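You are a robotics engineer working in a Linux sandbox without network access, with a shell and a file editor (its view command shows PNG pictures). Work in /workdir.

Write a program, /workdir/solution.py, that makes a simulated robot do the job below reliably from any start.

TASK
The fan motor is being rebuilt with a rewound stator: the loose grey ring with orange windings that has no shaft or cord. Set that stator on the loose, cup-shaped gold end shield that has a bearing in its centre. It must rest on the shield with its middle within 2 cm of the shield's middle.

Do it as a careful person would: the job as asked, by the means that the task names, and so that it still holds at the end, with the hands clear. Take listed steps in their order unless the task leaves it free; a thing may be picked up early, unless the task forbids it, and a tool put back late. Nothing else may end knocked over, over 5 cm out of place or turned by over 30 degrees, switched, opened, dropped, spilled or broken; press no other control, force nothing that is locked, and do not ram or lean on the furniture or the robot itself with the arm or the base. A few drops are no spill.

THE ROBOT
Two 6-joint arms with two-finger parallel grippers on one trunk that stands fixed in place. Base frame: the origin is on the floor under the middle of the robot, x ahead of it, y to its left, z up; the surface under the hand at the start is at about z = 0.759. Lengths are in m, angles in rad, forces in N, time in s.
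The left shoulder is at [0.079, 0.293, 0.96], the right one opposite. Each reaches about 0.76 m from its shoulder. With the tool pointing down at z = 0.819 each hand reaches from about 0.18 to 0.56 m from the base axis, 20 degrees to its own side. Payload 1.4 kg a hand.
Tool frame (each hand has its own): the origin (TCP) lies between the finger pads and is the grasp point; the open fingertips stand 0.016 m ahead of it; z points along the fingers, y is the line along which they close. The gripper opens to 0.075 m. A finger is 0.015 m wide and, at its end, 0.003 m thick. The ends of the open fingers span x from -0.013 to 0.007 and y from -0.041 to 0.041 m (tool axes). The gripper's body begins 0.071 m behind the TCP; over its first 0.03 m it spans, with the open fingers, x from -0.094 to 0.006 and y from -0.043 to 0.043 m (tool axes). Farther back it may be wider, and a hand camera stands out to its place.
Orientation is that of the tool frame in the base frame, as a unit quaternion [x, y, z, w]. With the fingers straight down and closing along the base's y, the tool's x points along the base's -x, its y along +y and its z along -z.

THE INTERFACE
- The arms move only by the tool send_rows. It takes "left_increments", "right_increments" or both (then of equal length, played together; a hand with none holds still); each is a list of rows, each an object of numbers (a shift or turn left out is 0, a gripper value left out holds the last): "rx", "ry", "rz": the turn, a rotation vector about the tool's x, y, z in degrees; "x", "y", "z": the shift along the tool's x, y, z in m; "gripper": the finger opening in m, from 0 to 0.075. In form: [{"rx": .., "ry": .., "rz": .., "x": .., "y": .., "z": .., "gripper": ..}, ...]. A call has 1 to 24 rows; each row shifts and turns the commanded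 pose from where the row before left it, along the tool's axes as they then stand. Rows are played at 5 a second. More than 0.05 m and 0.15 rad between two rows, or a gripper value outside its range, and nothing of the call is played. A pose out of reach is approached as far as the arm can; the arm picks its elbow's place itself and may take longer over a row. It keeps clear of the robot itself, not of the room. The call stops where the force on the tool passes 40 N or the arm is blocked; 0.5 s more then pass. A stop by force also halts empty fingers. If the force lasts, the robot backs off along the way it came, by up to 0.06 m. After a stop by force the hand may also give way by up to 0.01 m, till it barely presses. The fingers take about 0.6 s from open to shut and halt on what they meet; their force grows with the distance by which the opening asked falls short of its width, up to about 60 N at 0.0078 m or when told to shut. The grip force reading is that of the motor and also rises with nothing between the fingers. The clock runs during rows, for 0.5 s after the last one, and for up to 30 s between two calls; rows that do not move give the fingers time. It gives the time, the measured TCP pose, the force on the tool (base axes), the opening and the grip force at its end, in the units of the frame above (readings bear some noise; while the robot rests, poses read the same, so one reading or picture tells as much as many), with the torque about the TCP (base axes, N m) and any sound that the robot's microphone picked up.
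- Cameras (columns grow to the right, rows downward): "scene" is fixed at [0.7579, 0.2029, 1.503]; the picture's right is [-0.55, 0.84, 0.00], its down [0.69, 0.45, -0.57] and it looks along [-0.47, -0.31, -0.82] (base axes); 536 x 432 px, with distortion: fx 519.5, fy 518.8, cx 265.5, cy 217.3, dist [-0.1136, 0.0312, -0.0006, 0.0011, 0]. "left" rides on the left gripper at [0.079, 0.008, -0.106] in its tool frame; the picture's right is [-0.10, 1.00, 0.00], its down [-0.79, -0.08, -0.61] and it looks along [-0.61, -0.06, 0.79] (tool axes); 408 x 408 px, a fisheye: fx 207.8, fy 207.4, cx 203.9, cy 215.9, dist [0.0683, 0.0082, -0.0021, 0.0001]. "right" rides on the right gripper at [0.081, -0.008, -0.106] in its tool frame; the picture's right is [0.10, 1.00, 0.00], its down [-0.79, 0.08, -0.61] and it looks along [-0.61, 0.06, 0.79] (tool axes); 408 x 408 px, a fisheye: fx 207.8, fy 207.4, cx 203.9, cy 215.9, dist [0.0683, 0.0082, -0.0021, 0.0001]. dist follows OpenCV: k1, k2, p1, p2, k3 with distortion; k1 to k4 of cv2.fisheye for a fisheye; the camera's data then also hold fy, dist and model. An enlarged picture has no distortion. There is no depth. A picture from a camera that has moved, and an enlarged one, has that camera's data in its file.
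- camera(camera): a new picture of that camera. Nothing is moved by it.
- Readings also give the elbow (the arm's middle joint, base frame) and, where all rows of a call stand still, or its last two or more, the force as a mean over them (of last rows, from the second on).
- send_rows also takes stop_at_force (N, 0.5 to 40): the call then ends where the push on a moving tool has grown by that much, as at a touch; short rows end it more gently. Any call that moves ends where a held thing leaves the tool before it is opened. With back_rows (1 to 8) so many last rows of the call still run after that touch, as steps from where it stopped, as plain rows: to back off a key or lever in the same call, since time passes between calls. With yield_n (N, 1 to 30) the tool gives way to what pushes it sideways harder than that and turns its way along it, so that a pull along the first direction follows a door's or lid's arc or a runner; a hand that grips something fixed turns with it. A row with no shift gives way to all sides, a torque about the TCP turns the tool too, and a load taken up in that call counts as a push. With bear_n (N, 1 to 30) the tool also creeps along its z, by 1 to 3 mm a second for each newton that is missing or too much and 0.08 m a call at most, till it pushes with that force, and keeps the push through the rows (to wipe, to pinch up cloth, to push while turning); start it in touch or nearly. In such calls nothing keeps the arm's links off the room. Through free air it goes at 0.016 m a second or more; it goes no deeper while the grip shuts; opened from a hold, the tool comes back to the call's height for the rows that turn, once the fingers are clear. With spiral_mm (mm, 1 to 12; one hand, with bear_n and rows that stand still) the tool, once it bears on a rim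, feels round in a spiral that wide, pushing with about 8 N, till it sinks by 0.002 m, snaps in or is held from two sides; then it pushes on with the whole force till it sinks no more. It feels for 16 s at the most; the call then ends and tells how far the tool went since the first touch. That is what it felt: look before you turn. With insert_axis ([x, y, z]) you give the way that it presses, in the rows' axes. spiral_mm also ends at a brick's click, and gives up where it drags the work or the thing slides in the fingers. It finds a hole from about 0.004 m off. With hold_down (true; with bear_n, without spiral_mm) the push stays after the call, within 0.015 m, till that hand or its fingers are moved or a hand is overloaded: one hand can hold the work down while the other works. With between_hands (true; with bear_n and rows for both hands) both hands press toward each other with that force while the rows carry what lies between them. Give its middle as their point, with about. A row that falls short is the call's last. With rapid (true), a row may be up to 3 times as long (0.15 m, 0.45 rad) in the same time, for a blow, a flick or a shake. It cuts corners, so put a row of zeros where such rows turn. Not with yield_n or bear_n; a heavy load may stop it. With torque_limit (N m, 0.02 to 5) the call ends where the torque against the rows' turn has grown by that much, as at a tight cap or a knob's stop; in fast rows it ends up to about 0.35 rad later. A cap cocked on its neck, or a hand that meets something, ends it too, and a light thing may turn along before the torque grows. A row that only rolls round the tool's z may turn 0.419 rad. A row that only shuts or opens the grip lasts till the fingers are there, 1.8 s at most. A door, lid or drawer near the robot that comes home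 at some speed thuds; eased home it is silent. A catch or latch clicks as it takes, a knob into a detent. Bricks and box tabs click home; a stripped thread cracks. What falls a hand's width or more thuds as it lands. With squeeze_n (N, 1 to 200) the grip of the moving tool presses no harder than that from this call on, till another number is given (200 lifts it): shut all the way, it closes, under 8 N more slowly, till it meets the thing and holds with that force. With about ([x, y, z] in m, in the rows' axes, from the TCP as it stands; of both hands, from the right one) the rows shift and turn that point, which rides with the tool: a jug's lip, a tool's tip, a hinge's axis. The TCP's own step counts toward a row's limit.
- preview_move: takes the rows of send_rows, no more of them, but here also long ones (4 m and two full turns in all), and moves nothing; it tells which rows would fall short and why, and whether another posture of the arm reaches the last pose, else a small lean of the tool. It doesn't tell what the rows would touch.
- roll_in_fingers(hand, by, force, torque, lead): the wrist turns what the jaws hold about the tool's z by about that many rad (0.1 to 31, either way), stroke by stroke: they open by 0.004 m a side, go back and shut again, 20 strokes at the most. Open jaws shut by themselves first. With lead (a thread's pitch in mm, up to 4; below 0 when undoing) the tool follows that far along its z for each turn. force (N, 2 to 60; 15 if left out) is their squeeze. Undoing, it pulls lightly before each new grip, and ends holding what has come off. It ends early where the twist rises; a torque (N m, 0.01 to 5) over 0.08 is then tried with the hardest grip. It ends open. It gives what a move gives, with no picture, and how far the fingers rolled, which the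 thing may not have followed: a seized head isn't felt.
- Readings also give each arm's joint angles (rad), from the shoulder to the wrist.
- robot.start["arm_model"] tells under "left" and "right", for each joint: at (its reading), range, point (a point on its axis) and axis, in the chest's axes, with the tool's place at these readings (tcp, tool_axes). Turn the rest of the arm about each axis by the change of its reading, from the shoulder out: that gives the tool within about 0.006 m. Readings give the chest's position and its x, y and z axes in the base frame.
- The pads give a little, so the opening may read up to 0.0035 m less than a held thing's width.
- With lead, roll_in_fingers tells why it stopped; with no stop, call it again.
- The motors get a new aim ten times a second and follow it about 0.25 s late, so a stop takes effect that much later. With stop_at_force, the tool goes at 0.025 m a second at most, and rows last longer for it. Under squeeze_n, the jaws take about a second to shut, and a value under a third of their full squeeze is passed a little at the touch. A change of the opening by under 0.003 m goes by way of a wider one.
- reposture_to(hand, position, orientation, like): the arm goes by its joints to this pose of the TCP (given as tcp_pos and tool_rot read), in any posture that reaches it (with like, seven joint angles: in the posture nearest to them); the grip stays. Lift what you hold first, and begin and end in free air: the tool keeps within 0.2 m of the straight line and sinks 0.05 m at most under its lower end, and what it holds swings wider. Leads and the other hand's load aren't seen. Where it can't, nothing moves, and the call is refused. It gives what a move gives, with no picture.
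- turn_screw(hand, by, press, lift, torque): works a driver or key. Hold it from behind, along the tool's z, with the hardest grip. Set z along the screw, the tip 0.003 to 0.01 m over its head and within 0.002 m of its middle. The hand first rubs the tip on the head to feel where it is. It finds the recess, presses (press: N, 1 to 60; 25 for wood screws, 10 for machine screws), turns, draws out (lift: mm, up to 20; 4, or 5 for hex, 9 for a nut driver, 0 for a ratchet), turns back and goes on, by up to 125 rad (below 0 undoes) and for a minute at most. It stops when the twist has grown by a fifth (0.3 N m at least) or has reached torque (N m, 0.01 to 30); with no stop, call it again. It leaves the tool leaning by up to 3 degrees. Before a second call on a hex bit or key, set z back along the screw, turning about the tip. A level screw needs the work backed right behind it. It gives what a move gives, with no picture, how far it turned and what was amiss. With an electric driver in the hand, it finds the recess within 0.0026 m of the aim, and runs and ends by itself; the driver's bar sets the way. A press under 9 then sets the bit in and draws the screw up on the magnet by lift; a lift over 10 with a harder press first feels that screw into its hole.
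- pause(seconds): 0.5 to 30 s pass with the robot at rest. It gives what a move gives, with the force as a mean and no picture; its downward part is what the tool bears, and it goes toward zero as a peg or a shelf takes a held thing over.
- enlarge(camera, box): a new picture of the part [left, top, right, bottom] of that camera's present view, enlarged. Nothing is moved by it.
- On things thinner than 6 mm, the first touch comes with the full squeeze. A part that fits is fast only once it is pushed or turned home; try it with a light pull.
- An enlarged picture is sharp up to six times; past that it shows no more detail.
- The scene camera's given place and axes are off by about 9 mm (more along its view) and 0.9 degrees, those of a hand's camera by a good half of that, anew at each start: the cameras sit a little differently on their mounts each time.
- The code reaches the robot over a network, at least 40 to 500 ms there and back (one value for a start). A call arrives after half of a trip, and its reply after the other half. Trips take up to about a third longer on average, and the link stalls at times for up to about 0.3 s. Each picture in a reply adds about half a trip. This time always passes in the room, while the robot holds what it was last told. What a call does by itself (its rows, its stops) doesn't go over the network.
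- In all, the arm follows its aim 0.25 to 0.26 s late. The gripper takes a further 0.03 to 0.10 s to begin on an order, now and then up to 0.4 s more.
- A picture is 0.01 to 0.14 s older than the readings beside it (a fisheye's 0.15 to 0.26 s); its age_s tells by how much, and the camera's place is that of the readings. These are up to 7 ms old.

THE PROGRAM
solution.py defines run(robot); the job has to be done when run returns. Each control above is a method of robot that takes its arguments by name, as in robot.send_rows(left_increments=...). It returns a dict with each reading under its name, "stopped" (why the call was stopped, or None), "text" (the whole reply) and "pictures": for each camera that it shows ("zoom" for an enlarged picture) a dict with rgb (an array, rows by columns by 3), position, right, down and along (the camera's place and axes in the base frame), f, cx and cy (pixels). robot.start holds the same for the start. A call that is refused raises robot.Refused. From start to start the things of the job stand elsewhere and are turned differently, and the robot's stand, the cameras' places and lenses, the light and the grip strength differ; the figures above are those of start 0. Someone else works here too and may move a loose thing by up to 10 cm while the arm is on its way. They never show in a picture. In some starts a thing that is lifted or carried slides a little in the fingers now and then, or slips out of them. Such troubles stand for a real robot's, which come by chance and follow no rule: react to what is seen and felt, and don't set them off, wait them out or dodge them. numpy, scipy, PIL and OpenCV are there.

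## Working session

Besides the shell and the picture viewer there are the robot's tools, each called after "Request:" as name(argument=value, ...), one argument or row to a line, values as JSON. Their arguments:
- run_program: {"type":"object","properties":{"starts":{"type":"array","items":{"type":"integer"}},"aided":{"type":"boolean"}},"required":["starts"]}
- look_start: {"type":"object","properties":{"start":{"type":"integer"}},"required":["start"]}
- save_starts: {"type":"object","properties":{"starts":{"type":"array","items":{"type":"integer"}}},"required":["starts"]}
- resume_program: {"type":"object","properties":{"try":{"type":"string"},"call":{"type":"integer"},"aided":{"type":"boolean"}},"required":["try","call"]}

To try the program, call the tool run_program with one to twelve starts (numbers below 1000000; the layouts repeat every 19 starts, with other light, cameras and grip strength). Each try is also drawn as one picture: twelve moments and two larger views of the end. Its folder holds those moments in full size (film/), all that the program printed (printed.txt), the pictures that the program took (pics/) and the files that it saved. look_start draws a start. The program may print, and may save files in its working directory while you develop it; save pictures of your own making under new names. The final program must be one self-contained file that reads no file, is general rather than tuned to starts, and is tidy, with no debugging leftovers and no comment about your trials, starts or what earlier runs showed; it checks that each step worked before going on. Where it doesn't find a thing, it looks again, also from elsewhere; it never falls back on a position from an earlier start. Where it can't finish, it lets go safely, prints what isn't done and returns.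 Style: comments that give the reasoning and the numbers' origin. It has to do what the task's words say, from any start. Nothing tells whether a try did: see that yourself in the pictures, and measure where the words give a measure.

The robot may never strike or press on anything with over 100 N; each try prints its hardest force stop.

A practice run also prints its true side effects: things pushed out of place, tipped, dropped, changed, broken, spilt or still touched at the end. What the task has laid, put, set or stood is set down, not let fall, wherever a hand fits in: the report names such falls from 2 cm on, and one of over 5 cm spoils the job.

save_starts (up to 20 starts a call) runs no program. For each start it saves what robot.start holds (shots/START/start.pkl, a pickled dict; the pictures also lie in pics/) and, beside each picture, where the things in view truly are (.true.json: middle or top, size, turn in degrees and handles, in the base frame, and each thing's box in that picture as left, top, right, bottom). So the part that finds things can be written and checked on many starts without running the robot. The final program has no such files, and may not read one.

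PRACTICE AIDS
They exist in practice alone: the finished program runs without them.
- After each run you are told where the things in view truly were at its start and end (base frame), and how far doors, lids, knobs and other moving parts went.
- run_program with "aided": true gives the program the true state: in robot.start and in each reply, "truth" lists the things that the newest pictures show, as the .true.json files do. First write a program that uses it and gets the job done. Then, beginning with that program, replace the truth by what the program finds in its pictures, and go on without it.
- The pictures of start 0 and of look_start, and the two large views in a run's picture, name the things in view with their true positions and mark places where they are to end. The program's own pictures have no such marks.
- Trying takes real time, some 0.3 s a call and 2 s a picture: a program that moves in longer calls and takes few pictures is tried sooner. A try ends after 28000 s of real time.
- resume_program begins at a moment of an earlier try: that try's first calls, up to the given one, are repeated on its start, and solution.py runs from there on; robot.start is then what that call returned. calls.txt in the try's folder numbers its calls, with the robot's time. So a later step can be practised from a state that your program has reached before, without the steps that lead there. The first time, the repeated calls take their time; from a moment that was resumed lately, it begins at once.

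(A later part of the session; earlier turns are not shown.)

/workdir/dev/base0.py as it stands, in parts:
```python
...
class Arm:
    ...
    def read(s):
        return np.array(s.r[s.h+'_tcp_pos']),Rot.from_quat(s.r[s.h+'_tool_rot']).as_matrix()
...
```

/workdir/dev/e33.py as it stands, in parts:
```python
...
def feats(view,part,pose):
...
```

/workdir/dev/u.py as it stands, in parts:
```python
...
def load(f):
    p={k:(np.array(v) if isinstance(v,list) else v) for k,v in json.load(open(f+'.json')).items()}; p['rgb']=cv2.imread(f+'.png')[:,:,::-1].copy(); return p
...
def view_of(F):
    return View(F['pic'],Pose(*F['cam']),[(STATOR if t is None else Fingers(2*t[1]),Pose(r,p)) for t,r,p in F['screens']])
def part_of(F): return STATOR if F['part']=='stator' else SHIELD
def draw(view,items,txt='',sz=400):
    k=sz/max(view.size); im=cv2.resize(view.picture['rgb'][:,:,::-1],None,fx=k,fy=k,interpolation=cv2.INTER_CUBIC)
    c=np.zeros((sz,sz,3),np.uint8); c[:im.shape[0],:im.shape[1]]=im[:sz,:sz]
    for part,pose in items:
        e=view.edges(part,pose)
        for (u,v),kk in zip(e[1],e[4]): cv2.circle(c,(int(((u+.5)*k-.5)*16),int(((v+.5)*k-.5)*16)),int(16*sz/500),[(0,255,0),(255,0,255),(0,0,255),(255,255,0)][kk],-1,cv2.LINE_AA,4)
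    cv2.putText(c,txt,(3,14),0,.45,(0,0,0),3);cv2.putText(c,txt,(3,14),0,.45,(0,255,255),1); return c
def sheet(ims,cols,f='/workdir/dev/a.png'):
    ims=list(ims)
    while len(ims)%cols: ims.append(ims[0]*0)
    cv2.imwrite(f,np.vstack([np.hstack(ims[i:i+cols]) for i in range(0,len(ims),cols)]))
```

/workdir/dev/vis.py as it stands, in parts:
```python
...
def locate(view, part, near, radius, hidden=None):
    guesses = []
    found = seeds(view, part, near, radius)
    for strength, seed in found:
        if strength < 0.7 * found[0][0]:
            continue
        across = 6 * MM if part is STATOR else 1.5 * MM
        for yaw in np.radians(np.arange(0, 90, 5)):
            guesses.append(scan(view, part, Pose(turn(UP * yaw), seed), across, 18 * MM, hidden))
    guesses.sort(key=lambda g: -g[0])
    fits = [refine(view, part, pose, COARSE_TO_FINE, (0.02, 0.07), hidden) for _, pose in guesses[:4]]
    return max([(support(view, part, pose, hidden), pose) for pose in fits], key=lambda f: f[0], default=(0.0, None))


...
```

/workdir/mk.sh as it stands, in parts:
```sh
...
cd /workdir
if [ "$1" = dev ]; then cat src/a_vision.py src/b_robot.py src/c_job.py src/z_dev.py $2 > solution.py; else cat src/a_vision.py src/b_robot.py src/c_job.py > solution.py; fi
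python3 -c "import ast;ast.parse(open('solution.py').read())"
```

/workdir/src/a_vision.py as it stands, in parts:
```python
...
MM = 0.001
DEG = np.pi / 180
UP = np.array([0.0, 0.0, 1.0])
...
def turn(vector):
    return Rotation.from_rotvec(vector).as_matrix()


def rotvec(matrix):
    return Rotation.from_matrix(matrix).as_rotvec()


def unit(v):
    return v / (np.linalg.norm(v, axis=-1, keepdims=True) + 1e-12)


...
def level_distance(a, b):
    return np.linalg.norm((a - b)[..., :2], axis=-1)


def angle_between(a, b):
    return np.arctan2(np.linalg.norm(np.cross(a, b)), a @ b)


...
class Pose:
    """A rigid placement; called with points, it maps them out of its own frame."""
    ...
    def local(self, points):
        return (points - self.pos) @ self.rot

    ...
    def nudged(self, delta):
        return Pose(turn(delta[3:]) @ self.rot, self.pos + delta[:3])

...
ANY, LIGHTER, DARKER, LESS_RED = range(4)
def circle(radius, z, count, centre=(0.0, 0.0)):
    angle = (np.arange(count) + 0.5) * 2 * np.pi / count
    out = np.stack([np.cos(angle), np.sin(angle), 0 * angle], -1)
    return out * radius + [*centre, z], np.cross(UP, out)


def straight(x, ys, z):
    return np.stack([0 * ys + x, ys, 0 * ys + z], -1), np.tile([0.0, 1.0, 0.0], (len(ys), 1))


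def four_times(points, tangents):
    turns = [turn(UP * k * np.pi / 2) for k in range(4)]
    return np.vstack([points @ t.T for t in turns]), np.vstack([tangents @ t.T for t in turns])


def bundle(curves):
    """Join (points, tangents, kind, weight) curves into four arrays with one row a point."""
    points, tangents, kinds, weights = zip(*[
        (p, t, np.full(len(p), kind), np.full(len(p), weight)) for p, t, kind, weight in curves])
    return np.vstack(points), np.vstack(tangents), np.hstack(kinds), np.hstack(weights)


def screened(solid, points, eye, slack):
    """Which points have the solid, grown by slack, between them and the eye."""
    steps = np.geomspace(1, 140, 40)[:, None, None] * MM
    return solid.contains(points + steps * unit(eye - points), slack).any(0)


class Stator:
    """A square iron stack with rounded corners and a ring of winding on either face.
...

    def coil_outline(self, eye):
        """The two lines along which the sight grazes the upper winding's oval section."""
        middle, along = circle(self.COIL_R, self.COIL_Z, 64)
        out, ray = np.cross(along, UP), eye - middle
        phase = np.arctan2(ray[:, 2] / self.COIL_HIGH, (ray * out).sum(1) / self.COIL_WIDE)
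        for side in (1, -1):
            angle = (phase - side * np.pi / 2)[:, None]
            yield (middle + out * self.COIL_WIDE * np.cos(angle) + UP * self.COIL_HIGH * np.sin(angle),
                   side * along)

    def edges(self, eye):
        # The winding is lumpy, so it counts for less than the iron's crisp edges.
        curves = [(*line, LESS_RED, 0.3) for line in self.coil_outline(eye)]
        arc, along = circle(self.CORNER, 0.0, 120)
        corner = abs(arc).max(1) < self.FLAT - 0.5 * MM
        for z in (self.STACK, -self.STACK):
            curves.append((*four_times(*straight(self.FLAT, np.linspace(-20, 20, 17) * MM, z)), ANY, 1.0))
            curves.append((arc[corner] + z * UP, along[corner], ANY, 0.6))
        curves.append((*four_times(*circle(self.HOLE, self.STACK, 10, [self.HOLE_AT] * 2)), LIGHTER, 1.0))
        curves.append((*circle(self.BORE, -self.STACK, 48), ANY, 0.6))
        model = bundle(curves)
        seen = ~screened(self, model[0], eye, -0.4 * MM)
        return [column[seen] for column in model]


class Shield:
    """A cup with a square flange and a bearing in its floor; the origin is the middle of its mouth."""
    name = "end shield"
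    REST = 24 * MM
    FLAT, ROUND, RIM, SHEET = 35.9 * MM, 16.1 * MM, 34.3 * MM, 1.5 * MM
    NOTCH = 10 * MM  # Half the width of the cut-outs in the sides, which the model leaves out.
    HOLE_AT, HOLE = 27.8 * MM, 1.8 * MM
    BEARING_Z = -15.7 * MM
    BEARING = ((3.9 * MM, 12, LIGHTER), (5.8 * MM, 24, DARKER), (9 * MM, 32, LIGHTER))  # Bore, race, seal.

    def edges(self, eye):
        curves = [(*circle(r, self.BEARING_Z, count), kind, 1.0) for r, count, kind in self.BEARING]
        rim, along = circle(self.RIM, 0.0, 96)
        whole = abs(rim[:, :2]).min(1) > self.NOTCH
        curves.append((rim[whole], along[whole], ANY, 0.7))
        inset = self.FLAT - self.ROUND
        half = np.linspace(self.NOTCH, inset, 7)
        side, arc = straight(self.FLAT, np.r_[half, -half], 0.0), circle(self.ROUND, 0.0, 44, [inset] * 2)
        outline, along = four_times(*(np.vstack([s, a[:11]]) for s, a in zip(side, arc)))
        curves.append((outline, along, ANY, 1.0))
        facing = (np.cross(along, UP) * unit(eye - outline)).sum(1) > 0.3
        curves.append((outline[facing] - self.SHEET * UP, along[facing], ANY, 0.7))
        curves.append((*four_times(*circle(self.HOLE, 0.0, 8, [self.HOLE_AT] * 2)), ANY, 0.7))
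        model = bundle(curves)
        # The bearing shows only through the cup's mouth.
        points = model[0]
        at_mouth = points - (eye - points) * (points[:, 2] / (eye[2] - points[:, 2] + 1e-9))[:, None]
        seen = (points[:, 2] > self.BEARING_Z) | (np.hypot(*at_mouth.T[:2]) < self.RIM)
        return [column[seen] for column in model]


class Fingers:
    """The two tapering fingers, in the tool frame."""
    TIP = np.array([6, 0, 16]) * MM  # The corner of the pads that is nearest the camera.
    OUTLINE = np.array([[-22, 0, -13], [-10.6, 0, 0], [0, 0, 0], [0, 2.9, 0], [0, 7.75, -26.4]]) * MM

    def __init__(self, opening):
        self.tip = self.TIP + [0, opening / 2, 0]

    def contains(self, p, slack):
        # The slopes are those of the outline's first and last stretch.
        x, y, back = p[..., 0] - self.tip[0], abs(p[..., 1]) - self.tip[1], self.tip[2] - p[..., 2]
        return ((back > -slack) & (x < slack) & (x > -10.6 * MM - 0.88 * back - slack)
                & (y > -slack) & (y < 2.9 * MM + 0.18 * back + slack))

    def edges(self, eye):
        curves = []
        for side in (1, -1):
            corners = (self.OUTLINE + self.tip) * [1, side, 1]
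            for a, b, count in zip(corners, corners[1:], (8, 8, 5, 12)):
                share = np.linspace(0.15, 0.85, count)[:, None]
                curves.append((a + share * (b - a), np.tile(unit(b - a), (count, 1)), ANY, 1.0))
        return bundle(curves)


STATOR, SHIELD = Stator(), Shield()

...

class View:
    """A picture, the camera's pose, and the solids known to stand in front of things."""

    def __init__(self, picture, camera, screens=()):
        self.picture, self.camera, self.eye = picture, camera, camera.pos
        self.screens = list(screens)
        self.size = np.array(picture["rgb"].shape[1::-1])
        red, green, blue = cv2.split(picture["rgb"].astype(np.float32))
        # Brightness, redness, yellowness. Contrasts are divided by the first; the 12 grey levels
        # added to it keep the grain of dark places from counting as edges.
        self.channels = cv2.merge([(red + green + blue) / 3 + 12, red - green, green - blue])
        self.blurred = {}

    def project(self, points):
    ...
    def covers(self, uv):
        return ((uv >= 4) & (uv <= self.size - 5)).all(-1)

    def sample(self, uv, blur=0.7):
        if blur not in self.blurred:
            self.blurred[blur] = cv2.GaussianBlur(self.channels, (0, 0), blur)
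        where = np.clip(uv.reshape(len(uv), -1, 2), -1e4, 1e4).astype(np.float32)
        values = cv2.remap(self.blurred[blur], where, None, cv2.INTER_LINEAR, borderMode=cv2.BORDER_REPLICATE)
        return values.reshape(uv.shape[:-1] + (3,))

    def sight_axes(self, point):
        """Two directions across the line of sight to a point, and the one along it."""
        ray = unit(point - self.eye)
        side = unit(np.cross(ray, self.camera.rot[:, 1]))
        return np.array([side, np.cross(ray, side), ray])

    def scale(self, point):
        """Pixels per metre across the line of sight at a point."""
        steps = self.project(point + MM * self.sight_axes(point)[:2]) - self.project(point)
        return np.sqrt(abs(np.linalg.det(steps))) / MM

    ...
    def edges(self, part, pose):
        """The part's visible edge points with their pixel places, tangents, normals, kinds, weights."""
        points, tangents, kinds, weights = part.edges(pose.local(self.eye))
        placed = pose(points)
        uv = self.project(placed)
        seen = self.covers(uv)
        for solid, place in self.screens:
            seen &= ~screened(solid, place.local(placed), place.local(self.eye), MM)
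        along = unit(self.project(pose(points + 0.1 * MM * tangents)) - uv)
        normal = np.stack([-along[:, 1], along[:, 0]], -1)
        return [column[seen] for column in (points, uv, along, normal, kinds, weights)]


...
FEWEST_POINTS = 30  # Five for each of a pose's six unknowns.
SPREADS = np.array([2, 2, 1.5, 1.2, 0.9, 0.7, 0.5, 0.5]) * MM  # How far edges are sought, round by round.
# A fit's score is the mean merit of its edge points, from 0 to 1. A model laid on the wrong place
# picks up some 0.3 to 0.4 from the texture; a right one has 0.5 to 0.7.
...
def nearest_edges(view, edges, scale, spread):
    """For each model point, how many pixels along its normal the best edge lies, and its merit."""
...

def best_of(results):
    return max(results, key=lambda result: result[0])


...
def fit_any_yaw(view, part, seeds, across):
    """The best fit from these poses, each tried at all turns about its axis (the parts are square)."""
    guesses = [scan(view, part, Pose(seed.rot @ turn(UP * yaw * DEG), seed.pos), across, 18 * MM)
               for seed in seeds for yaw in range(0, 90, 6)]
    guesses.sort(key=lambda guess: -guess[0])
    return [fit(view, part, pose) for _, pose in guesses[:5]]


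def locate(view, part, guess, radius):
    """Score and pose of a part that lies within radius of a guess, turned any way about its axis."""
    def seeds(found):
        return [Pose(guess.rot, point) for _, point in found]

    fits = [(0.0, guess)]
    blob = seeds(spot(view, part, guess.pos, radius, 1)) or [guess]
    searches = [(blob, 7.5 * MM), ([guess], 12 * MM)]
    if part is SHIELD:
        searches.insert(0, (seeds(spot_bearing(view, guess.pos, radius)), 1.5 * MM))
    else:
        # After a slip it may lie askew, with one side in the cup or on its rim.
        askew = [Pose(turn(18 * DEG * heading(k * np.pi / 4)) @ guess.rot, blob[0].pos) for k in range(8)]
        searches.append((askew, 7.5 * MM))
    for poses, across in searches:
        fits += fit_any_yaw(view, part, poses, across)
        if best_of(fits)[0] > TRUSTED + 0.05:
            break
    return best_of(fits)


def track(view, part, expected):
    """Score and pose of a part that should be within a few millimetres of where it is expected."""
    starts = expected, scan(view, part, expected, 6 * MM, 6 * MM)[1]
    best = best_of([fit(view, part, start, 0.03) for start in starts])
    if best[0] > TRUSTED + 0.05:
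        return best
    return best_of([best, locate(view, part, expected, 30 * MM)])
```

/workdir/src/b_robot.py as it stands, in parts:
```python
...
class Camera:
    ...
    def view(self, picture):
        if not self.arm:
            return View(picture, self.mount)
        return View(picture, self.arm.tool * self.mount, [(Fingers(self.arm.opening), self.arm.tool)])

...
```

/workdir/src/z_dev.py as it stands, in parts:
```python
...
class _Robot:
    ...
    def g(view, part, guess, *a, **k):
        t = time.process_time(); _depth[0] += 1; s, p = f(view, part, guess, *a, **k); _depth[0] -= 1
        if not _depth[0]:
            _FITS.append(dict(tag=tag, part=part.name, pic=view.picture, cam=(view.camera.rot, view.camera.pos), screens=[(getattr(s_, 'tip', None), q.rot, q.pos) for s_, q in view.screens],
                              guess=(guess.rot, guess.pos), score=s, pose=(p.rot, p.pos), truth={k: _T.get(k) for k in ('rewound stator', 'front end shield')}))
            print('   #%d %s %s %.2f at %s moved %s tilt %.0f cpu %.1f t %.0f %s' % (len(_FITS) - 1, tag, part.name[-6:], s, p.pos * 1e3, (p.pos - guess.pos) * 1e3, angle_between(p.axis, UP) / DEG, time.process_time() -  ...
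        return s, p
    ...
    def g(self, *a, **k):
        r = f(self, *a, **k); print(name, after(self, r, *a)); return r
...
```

```bash
cd /workdir/dev; cat > e36.py <<'EOF'
from e33 import *
G=[F for F in S if F['part']!='stator' and F['right'] is not None]
G=[(view_of(F),Pose(*F['right']),F['id']) for F in G]; G=[g for g in G if feats(g[0],SHIELD,g[1])['max']>.66]
print(len(G))
class Wall:
    def __init__(s,R,z,rho): s.p=R,z,rho
    def edges(s,eye):
        R,z,rho=s.p; mid,along=circle(R-rho,z+rho,96); out=np.cross(along,UP); ray=eye-mid
        a=np.arctan2(ray[:,2],(ray*out).sum(1))-np.pi/2
        P=mid+rho*(out*np.cos(a)[:,None]+UP*np.sin(a)[:,None])
        top=P-(eye-P)*(P[:,2]/(eye[2]-P[:,2]))[:,None]
        inset=SHIELD.FLAT-SHIELD.ROUND
        seen=(a<0)&(np.linalg.norm(np.maximum(abs(top[:,:2])-inset,0),axis=1)>SHIELD.ROUND+2.5*MM)
        return [c[seen] for c in bundle([(P,along,ANY,1.)])]
def sc(p):
    tot=0;n=0
    for v,pose,_ in G:
        e=v.edges(Wall(*p),pose)
        if len(e[0])>3:
            s=v.scale(pose.pos); m=nearest_edges(v,e,s,max(.5*MM*s,.7))[1]; tot+=m.sum(); n+=len(m)
    return tot/n,n
res=[(sc(np.array(p)*MM),p) for p in [(R,z,r) for R in (34,35,36) for z in (-20,-22,-24) for r in (3,6,9,12)]]
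for r in sorted(res,reverse=True)[:8]: print(r)
# radial profile at the bearing's height, for several heights
for z in (-14,-16,-18,-20):
    rs=np.arange(2,20,.5); P=[]
    for v,pose,i in G:
        if unit(v.eye-pose.pos)[2]<.72 or len(v.screens)>1: continue
        L=np.log([v.sample(v.project(pose(circle(r*MM,z*MM,48)[0])))[:,0] for r in rs]); P.append(np.median(L,1)-np.median(L))
    print(z,len(P),' '.join('%3d'%(x*100) for x in np.mean(P,0)))
print('       ',' '.join('%3d'%(x*10) for x in rs))
b=np.array(max(res)[1])*MM
sheet([draw(v,[(Wall(*b),pose)],i[9:],300) for v,pose,i in G[::4][:10]],5)
EOF
python3 e36.py
```

```text
51
((np.float64(0.49281537950504684), 1319), (36, -24, 9))
((np.float64(0.4738531253402066), 1316), (35, -24, 6))
((np.float64(0.47225669660435643), 1227), (35, -20, 3))
((np.float64(0.4636473890626464), 1211), (34, -22, 3))
((np.float64(0.4207990004916672), 1191), (34, -24, 6))
((np.float64(0.4185922837935416), 1205), (35, -22, 6))
((np.float64(0.4176927777853496), 1336), (36, -22, 6))
((np.float64(0.4167022887798321), 1343), (35, -22, 3))
-14 20 -36 -30 -21   4  36  27  23  24 -17 -31 -31 -30 -30 -22  19  34  40  45  45  36  25  10   0  -7 -10 -11 -10  -9  -7  -6  -5  -2   0   1   1  -1
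-16 20 -40 -36 -30 -11  29  48  49  37  -3 -29 -31 -32 -32 -26  11  44  47  38  30  40  37  12  -1  -8  -9  -9  -6  -8  -6  -3  -2  -2  -3  -4  -7  -6
-18 20 -40 -33 -19  13  28  12   7  16 -17 -25 -20 -17 -21 -19  19  31  27  27  30  30  28   9   0  -2  -4  -1  -2   0  -2  -4  -8 -11 -11 -10 -10  -8
-20 20   0   6  -8  -9 -15 -22 -20 -15 -10   5  22  29  23  16  19  15  13  10   9   7   7   4   0   0  23  36  27   7  -6 -10 -11 -13 -14 -13 -10  -7
         20  25  30  35  40  45  50  55  60  65  70  75  80  85  90  95 100 105 110 115 120 125 130 135 140 145 150 155 160 165 170 175 180 185 190 195
```

View /workdir/dev/a.png

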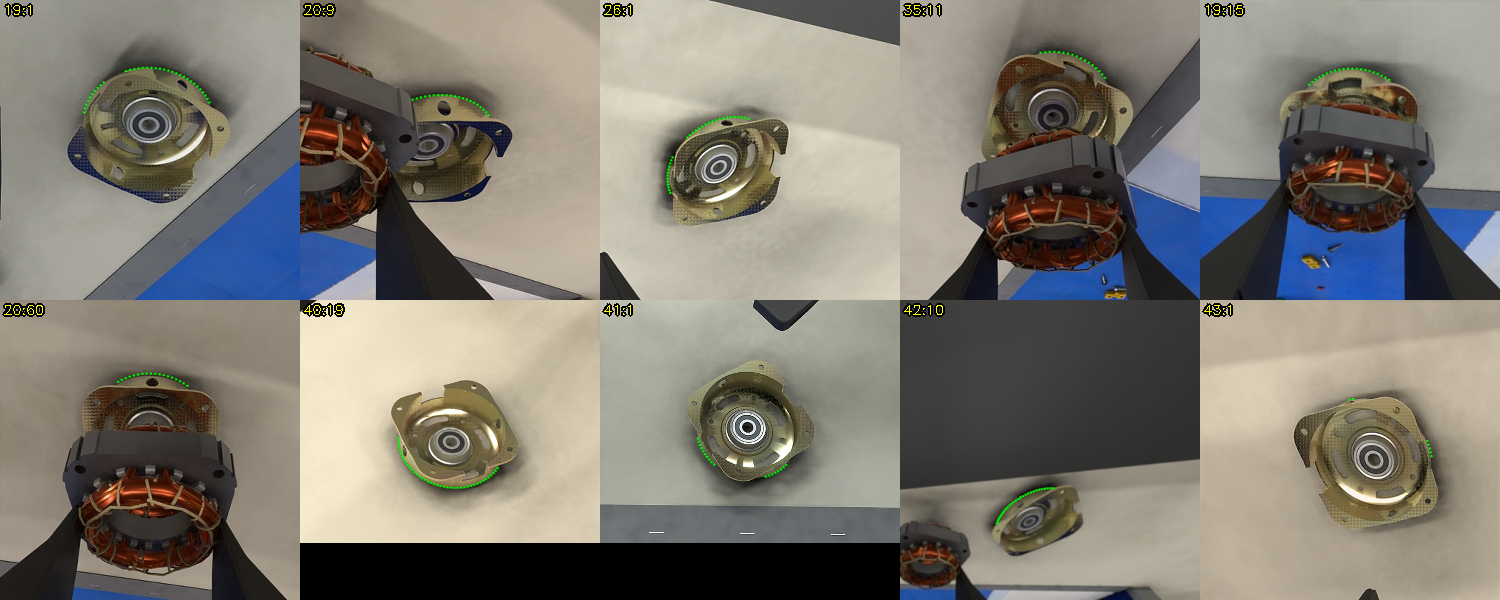

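```bash
cd /workdir; python3 - <<'EOF'
p='src/a_vision.py'; s=open(p).read()
a=s.index("class Shield:"); b=s.index("class Fingers:")
s=s[:a]+'''class Shield:
    """A cup with a square flange and a bearing in its floor; the origin is the middle of its mouth."""
    name = "end shield"
    REST = 24 * MM
    FLAT, ROUND, RIM, SHEET = 35.9 * MM, 16.1 * MM, 34.3 * MM, 1.5 * MM
    WALL, FILLET = 35.6 * MM, 8 * MM
    HOLE_AT, HOLE = 27.8 * MM, 1.8 * MM
    BEARING_Z = -15.7 * MM
    # Where the bearing's dark bore, bright inner race, dark seal and bright outer race end.
    BEARING = ((3.9 * MM, LIGHTER), (5.8 * MM, DARKER), (9 * MM, LIGHTER), (12.6 * MM, DARKER))

    def in_sight(self, points, eye):
        """Points inside the cup show only through its mouth, those outside only past its flange."""
        at_mouth = (points - (eye - points) * (points[:, 2] / (eye[2] - points[:, 2] + 1e-9))[:, None])[:, :2]
        past = np.linalg.norm(np.maximum(abs(at_mouth) - self.FLAT + self.ROUND, 0), axis=1) - self.ROUND
        return (points[:, 2] >= -self.SHEET) | np.where(
            points[:, 2] == self.BEARING_Z, np.hypot(*at_mouth.T) < self.RIM, past > 2.5 * MM)

    def edges(self, eye):
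        curves = [(*circle(r, self.BEARING_Z, int(r / 0.4 / MM)), kind, 1.0) for r, kind in self.BEARING]
        # One side has a cut-out 20 mm wide, which the model leaves out of account.
        curves.append((*circle(self.RIM, 0.0, 72), ANY, 0.7))
        inset = self.FLAT - self.ROUND
        side = straight(self.FLAT, np.linspace(-inset, inset, 17), 0.0)
        arc = circle(self.ROUND, 0.0, 44, [inset] * 2)
        outline, along = four_times(*(np.vstack([s, a[:11]]) for s, a in zip(side, arc)))
        curves.append((outline, along, ANY, 1.0))
        facing = (np.cross(along, UP) * unit(eye - outline)).sum(1) > 0.3
        curves.append((outline[facing] - self.SHEET * UP, along[facing], ANY, 0.5))
        curves.append((*four_times(*circle(self.HOLE, 0.0, 8, [self.HOLE_AT] * 2)), ANY, 0.7))
        outline, along, height = grazed(self.WALL - self.FILLET, self.FILLET - self.REST,
                                        self.FILLET, self.FILLET, eye, 1, 96)
        curves.append((outline[height < 0], along[height < 0], ANY, 1.0))
        model = bundle(curves)
        seen = self.in_sight(model[0], eye)
        return [column[seen] for column in model]

    def bearing_contrast(self, view, pose):
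        """How much brighter both races are than the seal between them, as a logarithm; 0 if hidden."""
        levels = []
        for (inner, _), (outer, _) in zip(self.BEARING, self.BEARING[1:]):
            ring = circle((inner + outer) / 2, self.BEARING_Z, 36)[0]
            ring = pose(ring[self.in_sight(ring, pose.local(view.eye))])
            ring = ring[view.shows(ring)]
            if len(ring) < 9:
                return 0.0
            levels.append(np.log(np.median(view.sample(view.project(ring))[:, 0])))
        return min(levels[0], levels[2]) - levels[1]


class Stand:
    """The plate that the robot stands on, which overhangs the bench; 8 mm are added all round."""
    LOW, HIGH = np.array([-0.2, -0.44, 0.78]), np.array([0.168, 0.44, 0.855])

    def contains(self, p, slack):
        return ((p > self.LOW - slack) & (p < self.HIGH + slack)).all(-1)


'''+s[b:]
s=s.replace("STATOR, SHIELD = Stator(), Shield()","STATOR, SHIELD, STAND = Stator(), Shield(), Stand()")
s=s.replace('''def four_times(''','''def grazed(radius, z, wide, high, eye, side, count):
    """The outer (side 1) or inner (-1) line along which the sight grazes a ring of oval section.

    Gives its points, its tangents and the points' heights over the ring's middle.
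    """
    middle, along = circle(radius, z, count)
    out, ray = np.cross(along, UP), eye - middle
    angle = np.arctan2(ray[:, 2] / high, (ray * out).sum(1) / wide) - side * np.pi / 2
    height = high * np.sin(angle)
    return middle + out * wide * np.cos(angle)[:, None] + UP * height[:, None], side * along, height


def four_times(''')
a=s.index("    def coil_outline(self, eye):"); b=s.index("    def edges(self, eye):",a)
s=s[:a]+s[b:]
s=s.replace("""        curves = [(*line, LESS_RED, 0.3) for line in self.coil_outline(eye)]
""","""        coil = self.COIL_R, self.COIL_Z, self.COIL_WIDE, self.COIL_HIGH
        curves = [(*grazed(*coil, eye, side, 64)[:2], LESS_RED, 0.3) for side in (1, -1)]
""")
s=s.replace('''    def sample(self, uv, blur=0.7):''','''    def shows(self, points):
        seen = self.covers(self.project(points)) & ~screened(STAND, points, self.eye, 0.0)
        for solid, place in self.screens:
            seen &= ~screened(solid, place.local(points), place.local(self.eye), MM)
        return seen

    def sample(self, uv, blur=0.7):''')
s=s.replace('''        placed = pose(points)
        uv = self.project(placed)
        seen = self.covers(uv)
        for solid, place in self.screens:
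            seen &= ~screened(solid, place.local(placed), place.local(self.eye), MM)
''','''        uv, seen = self.project(pose(points)), self.shows(pose(points))
''')
a=s.index("# A fit's score is the mean merit"); b=s.index("def best_of(")
s=s[:a]+'''# A model laid on the wrong place picks up a score of 0.25 to 0.45 from the texture; one that is
# right has 0.5 to 0.8.
TRUSTED, SURE = 0.48, 0.58


def edge_strength(jump, kinds):
    choices = [np.linalg.norm(jump, axis=-1), jump[..., 0], -jump[..., 0], -jump[..., 1]]
    return np.maximum(np.choose(kinds[:, None], choices), 0)


def edges_across(view, edges, scale, reach):
    """The picture's edges along each model point's normal: offsets in pixels, and contrasts at them."""
    _, uv, along, normal, kinds, _ = edges
    step = max(0.5, 0.15 * MM * scale)
    count = int(np.ceil(reach / step)) + 3
    offsets = np.arange(-count, count + 1) * step
    line = uv[:, None] + offsets[None, :, None] * normal[:, None]
    values = sum(view.sample(line + k * 0.5 * MM * scale * along[:, None]) for k in (-1, 0, 1)) / 3
    strength = edge_strength(values[:, 4:] - values[:, :-4], kinds) / values[..., 0].mean(1, keepdims=True)
    before, here, after = strength[:, :-2], strength[:, 1:-1], strength[:, 2:]
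    # Only peaks count; a parabola through each places it between the samples.
    fraction = np.clip(0.5 * (before - after) / np.minimum(before - 2 * here + after, -1e-6), -0.5, 0.5)
    return offsets[3:-3] + fraction * step, here * (here >= before) * (here > after)


def score_of(view, part, pose):
    """The share of the model's points that lie on the strongest edge within 3.5 mm, however faint."""
    edges, scale = view.edges(part, pose), view.scale(pose.pos)
    if len(edges[0]) < FEWEST_POINTS:
        return 0.0
    offsets, contrast = edges_across(view, edges, scale, 3.5 * MM * scale)
    near = contrast * np.exp(-0.5 * (offsets / max(0.4 * MM * scale, 0.7)) ** 2)
    return float(np.average(near.max(1) / (contrast.max(1) + 0.02), weights=edges[5]))  # 2 % is grain.


def fit(view, part, start, slack=0.06):
    """Draw the model onto the picture's edges by robust least squares; gives score and pose.

    A weak spring (20 mm, slack rad) holds it to the start in what the picture does not tell.
    """
    pose, spring = start, np.diag(np.repeat([20 * MM, slack], 3) ** -2.0)
    for spread in SPREADS:
        edges, scale = view.edges(part, pose), view.scale(pose.pos)
        points, uv, _, normal, _, weights = edges
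        if len(points) < FEWEST_POINTS:
            break
        pixels = max(spread * scale, 0.7)
        offsets, contrast = edges_across(view, edges, scale, 2.5 * pixels)
        # Merit levels off above 12 % contrast, so that glints do not outweigh plain edges.
        merit = contrast / (contrast + 0.12) * np.exp(-0.5 * (offsets / pixels) ** 2)
        miss, weights = offsets[np.arange(len(merit)), merit.argmax(1)], weights * merit.max(1)
        jacobian = np.stack([((view.project(pose.nudged(1e-5 * d)(points)) - uv) * normal).sum(1) / 1e-5
                             for d in np.eye(6)], 1)
        delta = np.zeros(6)
        for _ in range(4):
            w = weights / (pixels ** 2 + 4 * (miss - jacobian @ delta) ** 2)
            delta = np.linalg.solve(jacobian.T @ (w[:, None] * jacobian) + spring,
                                    jacobian.T @ (w * miss) - spring @ (pose - start))
        pose = pose.nudged(delta)
    return score_of(view, part, pose), pose


def scan(view, part, pose, across, depth):
    """Shift the model, unturned, over a grid across and along the sight; gives the best merit and pose."""
    step = 1.5 * MM  # Within the first of SPREADS, so that a fit can take over.
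    edges = view.edges(part, pose)
    if len(edges[0]) < FEWEST_POINTS:
        return 0.0, pose
    points, _, _, normal, kinds, weights = (column[::1 + len(column) // 150] for column in edges)
    # A step in depth moves the parts' corners, 44 mm out, by as much as one across.
    steps = step, step, step * np.linalg.norm(pose.pos - view.eye) / STATOR.CORNER
    ranges = [np.arange(-round(r / s), round(r / s) + 1) * s for r, s in zip((across, across, depth), steps)]
    shifts = np.stack(np.meshgrid(*ranges), -1).reshape(-1, 3) @ view.sight_axes(pose.pos)
    uv = view.project(pose(points)[:, None] + shifts)
    reach = max(1.0, round(0.6 * step * view.scale(pose.pos), 1))
    ahead, behind = (view.sample(uv + k * reach * normal[:, None], 0.5 * reach) for k in (1, -1))
    strength = 2 * edge_strength(ahead - behind, kinds) / (ahead + behind)[..., 0]
    merit = np.average(strength / (strength + KA + KB * view.clutter(uv, reach)), axis=0, weights=weights)
    return merit.max(), Pose(pose.rot, pose.pos + shifts[merit.argmax()])


KA, KB = 0.05, 2.0


'''+s[b:]
s=s.replace('''    def sample(self, uv, blur=0.7):
        if blur not in self.blurred:
            self.blurred[blur] = cv2.GaussianBlur(self.channels, (0, 0), blur)
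        where = np.clip(uv.reshape(len(uv), -1, 2), -1e4, 1e4).astype(np.float32)
        values = cv2.remap(self.blurred[blur], where, None, cv2.INTER_LINEAR, borderMode=cv2.BORDER_REPLICATE)
        return values.reshape(uv.shape[:-1] + (3,))
''','''    def sample(self, uv, blur=0.7):
        if blur not in self.blurred:
            self.blurred[blur] = cv2.GaussianBlur(self.channels, (0, 0), blur)
        return look_up(self.blurred[blur], uv)

    def clutter(self, uv, reach):
        """The mean contrast round these pixels, between points that lie reach to either side."""
        if reach not in self.cluttered:
            smooth = cv2.GaussianBlur(self.channels, (0, 0), 0.5 * reach)
            slope = np.linalg.norm(np.gradient(smooth, axis=(0, 1)), axis=(0, 3)) / smooth[..., 0]
            self.cluttered[reach] = cv2.GaussianBlur(2 * reach * slope, (0, 0), 4 * reach)
        return look_up(self.cluttered[reach], uv)
''')
s=s.replace("        self.blurred = {}\n","        self.blurred, self.cluttered = {}, {}\n")
s=s.replace('''class View:''','''def look_up(image, uv):
    where = np.clip(uv.reshape(len(uv), -1, 2), -1e4, 1e4).astype(np.float32)
    values = cv2.remap(image, where, None, cv2.INTER_LINEAR, borderMode=cv2.BORDER_REPLICATE)
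    return values.reshape(uv.shape[:-1] + image.shape[2:])


class View:''')
s=s.replace("across, 18 * MM)\n               for seed","across, 45 * MM)\n               for seed")
s=s.replace("if best_of(fits)[0] > TRUSTED + 0.05:","if best_of(fits)[0] > SURE:").replace("if best[0] > TRUSTED + 0.05:","if best[0] > SURE:")
s=s.replace("searches = [(blob, 7.5 * MM), ([guess], 12 * MM)]","searches = [(blob, 6 * MM if part is STATOR else 12 * MM), ([guess], 12 * MM)]")
s=s.replace("searches.append((askew, 7.5 * MM))","searches.append((askew, 6 * MM))")
open(p,'w').write(s)
EOF
cd dev; cat > e37.py <<'EOF'
import u; from u import *
from multiprocessing import Pool
cv2.setNumThreads(1)
S=pickle.load(open('set.pkl','rb'))
def sym(a,b):
    d=min(np.linalg.norm(rotvec(a.rot@turn(UP*k*np.pi/2)@b.rot.T)) for k in range(4)); return np.linalg.norm(a.pos-b.pos),d
G=[F for F in S if F['right'] is not None and F['tag']=='locate' and angle_between(F['right'][0][:,2],UP)<.14]
def work(a):
    i,k=a; F=G[i]; u.KA,u.KB=k; v=view_of(F); part=part_of(F); r=Pose(*F['right']); rng=np.random.default_rng(i)
    seed=Pose(np.eye(3),r.pos+v.sight_axes(r.pos).T@(rng.uniform(-1,1,3)*[.004,.004,.035]))
    t=time.time(); fits=fit_any_yaw(v,part,[seed],6*MM); t=time.time()-t
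    good=[sym(p,r)[1]<.1 and sym(p,r)[0]<.03*np.linalg.norm(v.eye-r.pos) for s,p in fits]
    return F['part'],good[0],good[int(np.argmax([f[0] for f in fits]))],t,F['id']
with Pool() as P:
  for k in eval(sys.argv[1]):
    R=P.map(work,[(i,k) for i in range(len(G))],2)
    for n in ('stator','end shield'):
        r=[x for x in R if x[0]==n]; print(k,n,len(r),'first',sum(x[1] for x in r),'best',sum(x[2] for x in r),'t %.1f'%np.mean([x[3] for x in r]),[x[4][9:] for x in r if not x[2]])
EOF
export OMP_NUM_THREADS=1 OPENBLAS_NUM_THREADS=1; time python3 e37.py "[(0.2,0),(0.05,1),(0.03,2.5)]"
```

```text
(0.2, 0) stator 51 first 45 best 46 t 0.4 ['19:2', '26:11', '40:40', '42:2', '48:2']
(0.2, 0) end shield 37 first 36 best 36 t 0.4 ['20:50']
(0.05, 1) stator 51 first 51 best 51 t 0.4 []
(0.05, 1) end shield 37 first 36 best 36 t 0.4 ['20:50']
(0.03, 2.5) stator 51 first 51 best 51 t 0.4 []
(0.03, 2.5) end shield 37 first 36 best 36 t 0.4 ['20:50']
real	0m53.234s
user	1m39.765s
sys	0m2.520s
```

```bash
cd /workdir; python3 - <<'EOF'
p='src/a_vision.py'; s=open(p).read()
s=s.replace("""    merit = np.average(strength / (strength + KA + KB * view.clutter(uv, reach)), axis=0, weights=weights)
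""","""    # An edge counts by how far it stands out, or the winding's texture would draw every model to it.
    merit = np.average(strength / (strength + 0.04 + 1.5 * view.clutter(uv, reach)), axis=0, weights=weights)
""").replace("KA, KB = 0.05, 2.0\n\n\n","").replace("guesses[:5]","guesses[:4]")
open(p,'w').write(s)
EOF
cd dev; cat > e38.py <<'EOF'
import u; from u import *
from multiprocessing import Pool
cv2.setNumThreads(1)
S=pickle.load(open('set.pkl','rb'))
def work(i):
    F=S[i]; v=view_of(F); part=part_of(F); g=Pose(*F['guess']); t=time.time()
    s,p=locate(v,part,g,.03) if F['tag']=='locate' else track(v,part,g)
    T=F['truth']['rewound stator' if part is STATOR else 'front end shield']; c=np.array(T['centre'])+(0 if part is STATOR else .012)*UP
    w=max([score_of(v,part,Pose(*q)) for q in F['wrong']]+[0])
    return dict(id=F['id'],part=F['part'],tag=F['tag'],s=s,pose=(p.rot,p.pos),there=level_distance(g.pos,c)<.06,d=(p.pos-c)*1e3,tilt=angle_between(p.axis,UP)/DEG,T=T['tilt'],w=w,t=time.time()-t,b=SHIELD.bearing_contrast(v,p) if part is SHIELD else 0)
with Pool() as P: R=P.map(work,range(len(S)),1)
pickle.dump(R,open('res.pkl','wb'))
for n in ('stator','end shield'):
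    r=[x for x in R if x['part']==n and x['there']]; print(n,len(r),np.percentile([x['s'] for x in r],[0,2,5,10,25,50,100])*100,'wrong',np.percentile([x['w'] for x in r],[50,90,99,100])*100)
    for x in r:
        if x['s']<.55 or abs(x['tilt']-x['T'])>6.5 or abs(x['d']).max()>25 or (n!='stator' and x['tag']=='locate' and x['b']<.4): print('  ',x['id'][9:],x['tag'],'%.2f'%x['s'],x['d'],'tilt %.0f/%d'%(x['tilt'],x['T']),'b %.2f'%x['b'])
    print('  absent',[(x['id'][9:],round(x['s'],2),round(x['tilt']),round(float(x['b']),2)) for x in R if x['part']==n and not x['there']])
print(sorted(round(float(x['b']),2) for x in R if x['part']!='stator' and x['there'] and x['tag']=='locate'))
EOF
export OMP_NUM_THREADS=1 OPENBLAS_NUM_THREADS=1; time python3 e38.py
```

```text
stator 171 [28.3 37.3 47.3 59.3 65.2 68.7 78.2] wrong [37.9 45.  51.1 52.1]
   20:0 locate 0.69 [-10.9  -0.4 -30.2] tilt 2/0 b 0.00
   26:43 track 0.58 [  7.2 -20.4 -46.9] tilt 3/0 b 0.00
   20:0 locate 0.69 [-10.9  -0.4 -30.2] tilt 2/0 b 0.00
   20:3 locate 0.44 [ 3.6 -6.9 -0.1] tilt 2/0 b 0.00
   20:5 locate 0.34 [  9.4  -9.1 -26.5] tilt 22/0 b 0.00
   20:22 track 0.42 [ 3.   8.9 -0.5] tilt 16/11 b 0.00
   20:23 locate 0.65 [-12.9  -1.3 -27.3] tilt 11/12 b 0.00
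   20:24 locate 0.53 [0.9 0.6 2.5] tilt 15/12 b 0.00
   20:26 locate 0.30 [31.8 21.7  3.1] tilt 19/12 b 0.00
   20:32 locate 0.43 [-3.3 -8.  -7.7] tilt 17/12 b 0.00
   20:38 locate 0.48 [  1.5 -11.3  -7.1] tilt 16/12 b 0.00
   40:0 locate 0.50 [ -9.5   8.8 -16.9] tilt 1/0 b 0.00
   40:17 locate 0.36 [-43.2  19.2   7.1] tilt 15/0 b 0.00
   47:2 locate 0.46 [  1.1 -17.4   0.5] tilt 2/0 b 0.00
   47:6 track 0.39 [ 22.9 -25.6  -3. ] tilt 19/0 b 0.00
   50:2 locate 0.28 [ 24.7   7.  -42.9] tilt 19/0 b 0.00
   50:3 locate 0.50 [8.7 5.3 2.7] tilt 1/0 b 0.00
  absent [('20:25', 0.51, 20, 0.0), ('20:27', 0.0, 0, 0.0), ('20:30', 0.0, 0, 0.0), ('20:31', 0.0, 0, 0.0), ('20:33', 0.35, 19, 0.0), ('20:34', 0.44, 2, 0.0), ('20:36', 0.34, 0, 0.0), ('20:37', 0.33, 7, 0.0), ('20:39', 0.37, 20, 0.0), ('20:40', 0.51, 18, 0.0), ('20:41', 0.32, 18, 0.0), ('40:2', 0.39, 18, 0.0), ('40:3', 0.42, 1, 0.0), ('40:4', 0.31, 19, 0.0), ('40:6', 0.36, 0, 0.0), ('40:7', 0.41, 0, 0.0), ('40:8', 0.38, 1, 0.0), ('40:12', 0.32, 17, 0.0), ('40:14', 0.46, 19, 0.0)]
end shield 62 [27.5 47.4 55.6 60.7 64.9 67.2 75.9] wrong [44.8 49.7 52.7 53.3]
   19:8 locate 0.63 [0.1 0.2 2.1] tilt 0/0 b 0.38
   19:9 locate 0.62 [0.9 0.7 1.6] tilt 1/0 b 0.36
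   20:50 locate 0.28 [29.3 25.1 18.3] tilt 2/2 b 0.11
   20:56 locate 0.46 [-0.2  2.9  2.7] tilt 1/0 b 0.52
   40:47 locate 0.60 [-0.3 -4.7  1. ] tilt 2/0 b 0.00
   41:1 locate 0.66 [ 9.4  5.5 -4. ] tilt 0/0 b 0.29
   43:1 locate 0.73 [  0.1 -26.8   7.6] tilt 4/0 b 0.62
   48:12 track 0.53 [ 2.5 -0.2  1.5] tilt 1/0 b 0.00
   50:1 locate 0.71 [-12.6  -8.5  -6.8] tilt 0/0 b 0.32
  absent [('19:1', 0.27, 1, -0.02), ('20:49', 0.12, 1, -0.01), ('20:51', 0.38, 2, 0.0), ('20:52', 0.28, 0, 0.0), ('20:53', 0.26, 2, -0.0), ('42:18', 0.3, 1, 0.28), ('47:1', 0.42, 0, -0.04)]
[0.0, 0.11, 0.29, 0.32, 0.36, 0.38, 0.43, 0.5, 0.5, 0.52, 0.53, 0.54, 0.62, 0.65, 0.66, 0.68, 0.69, 0.69, 0.7, 0.7, 0.7, 0.71, 0.72, 0.72, 0.73, 0.74, 0.75, 0.75, 0.75, 0.76, 0.77, 0.78, 0.79, 0.79, 0.8, 0.8, 0.8]
real	1m34.182s
user	3m0.778s
sys	0m5.100s
```

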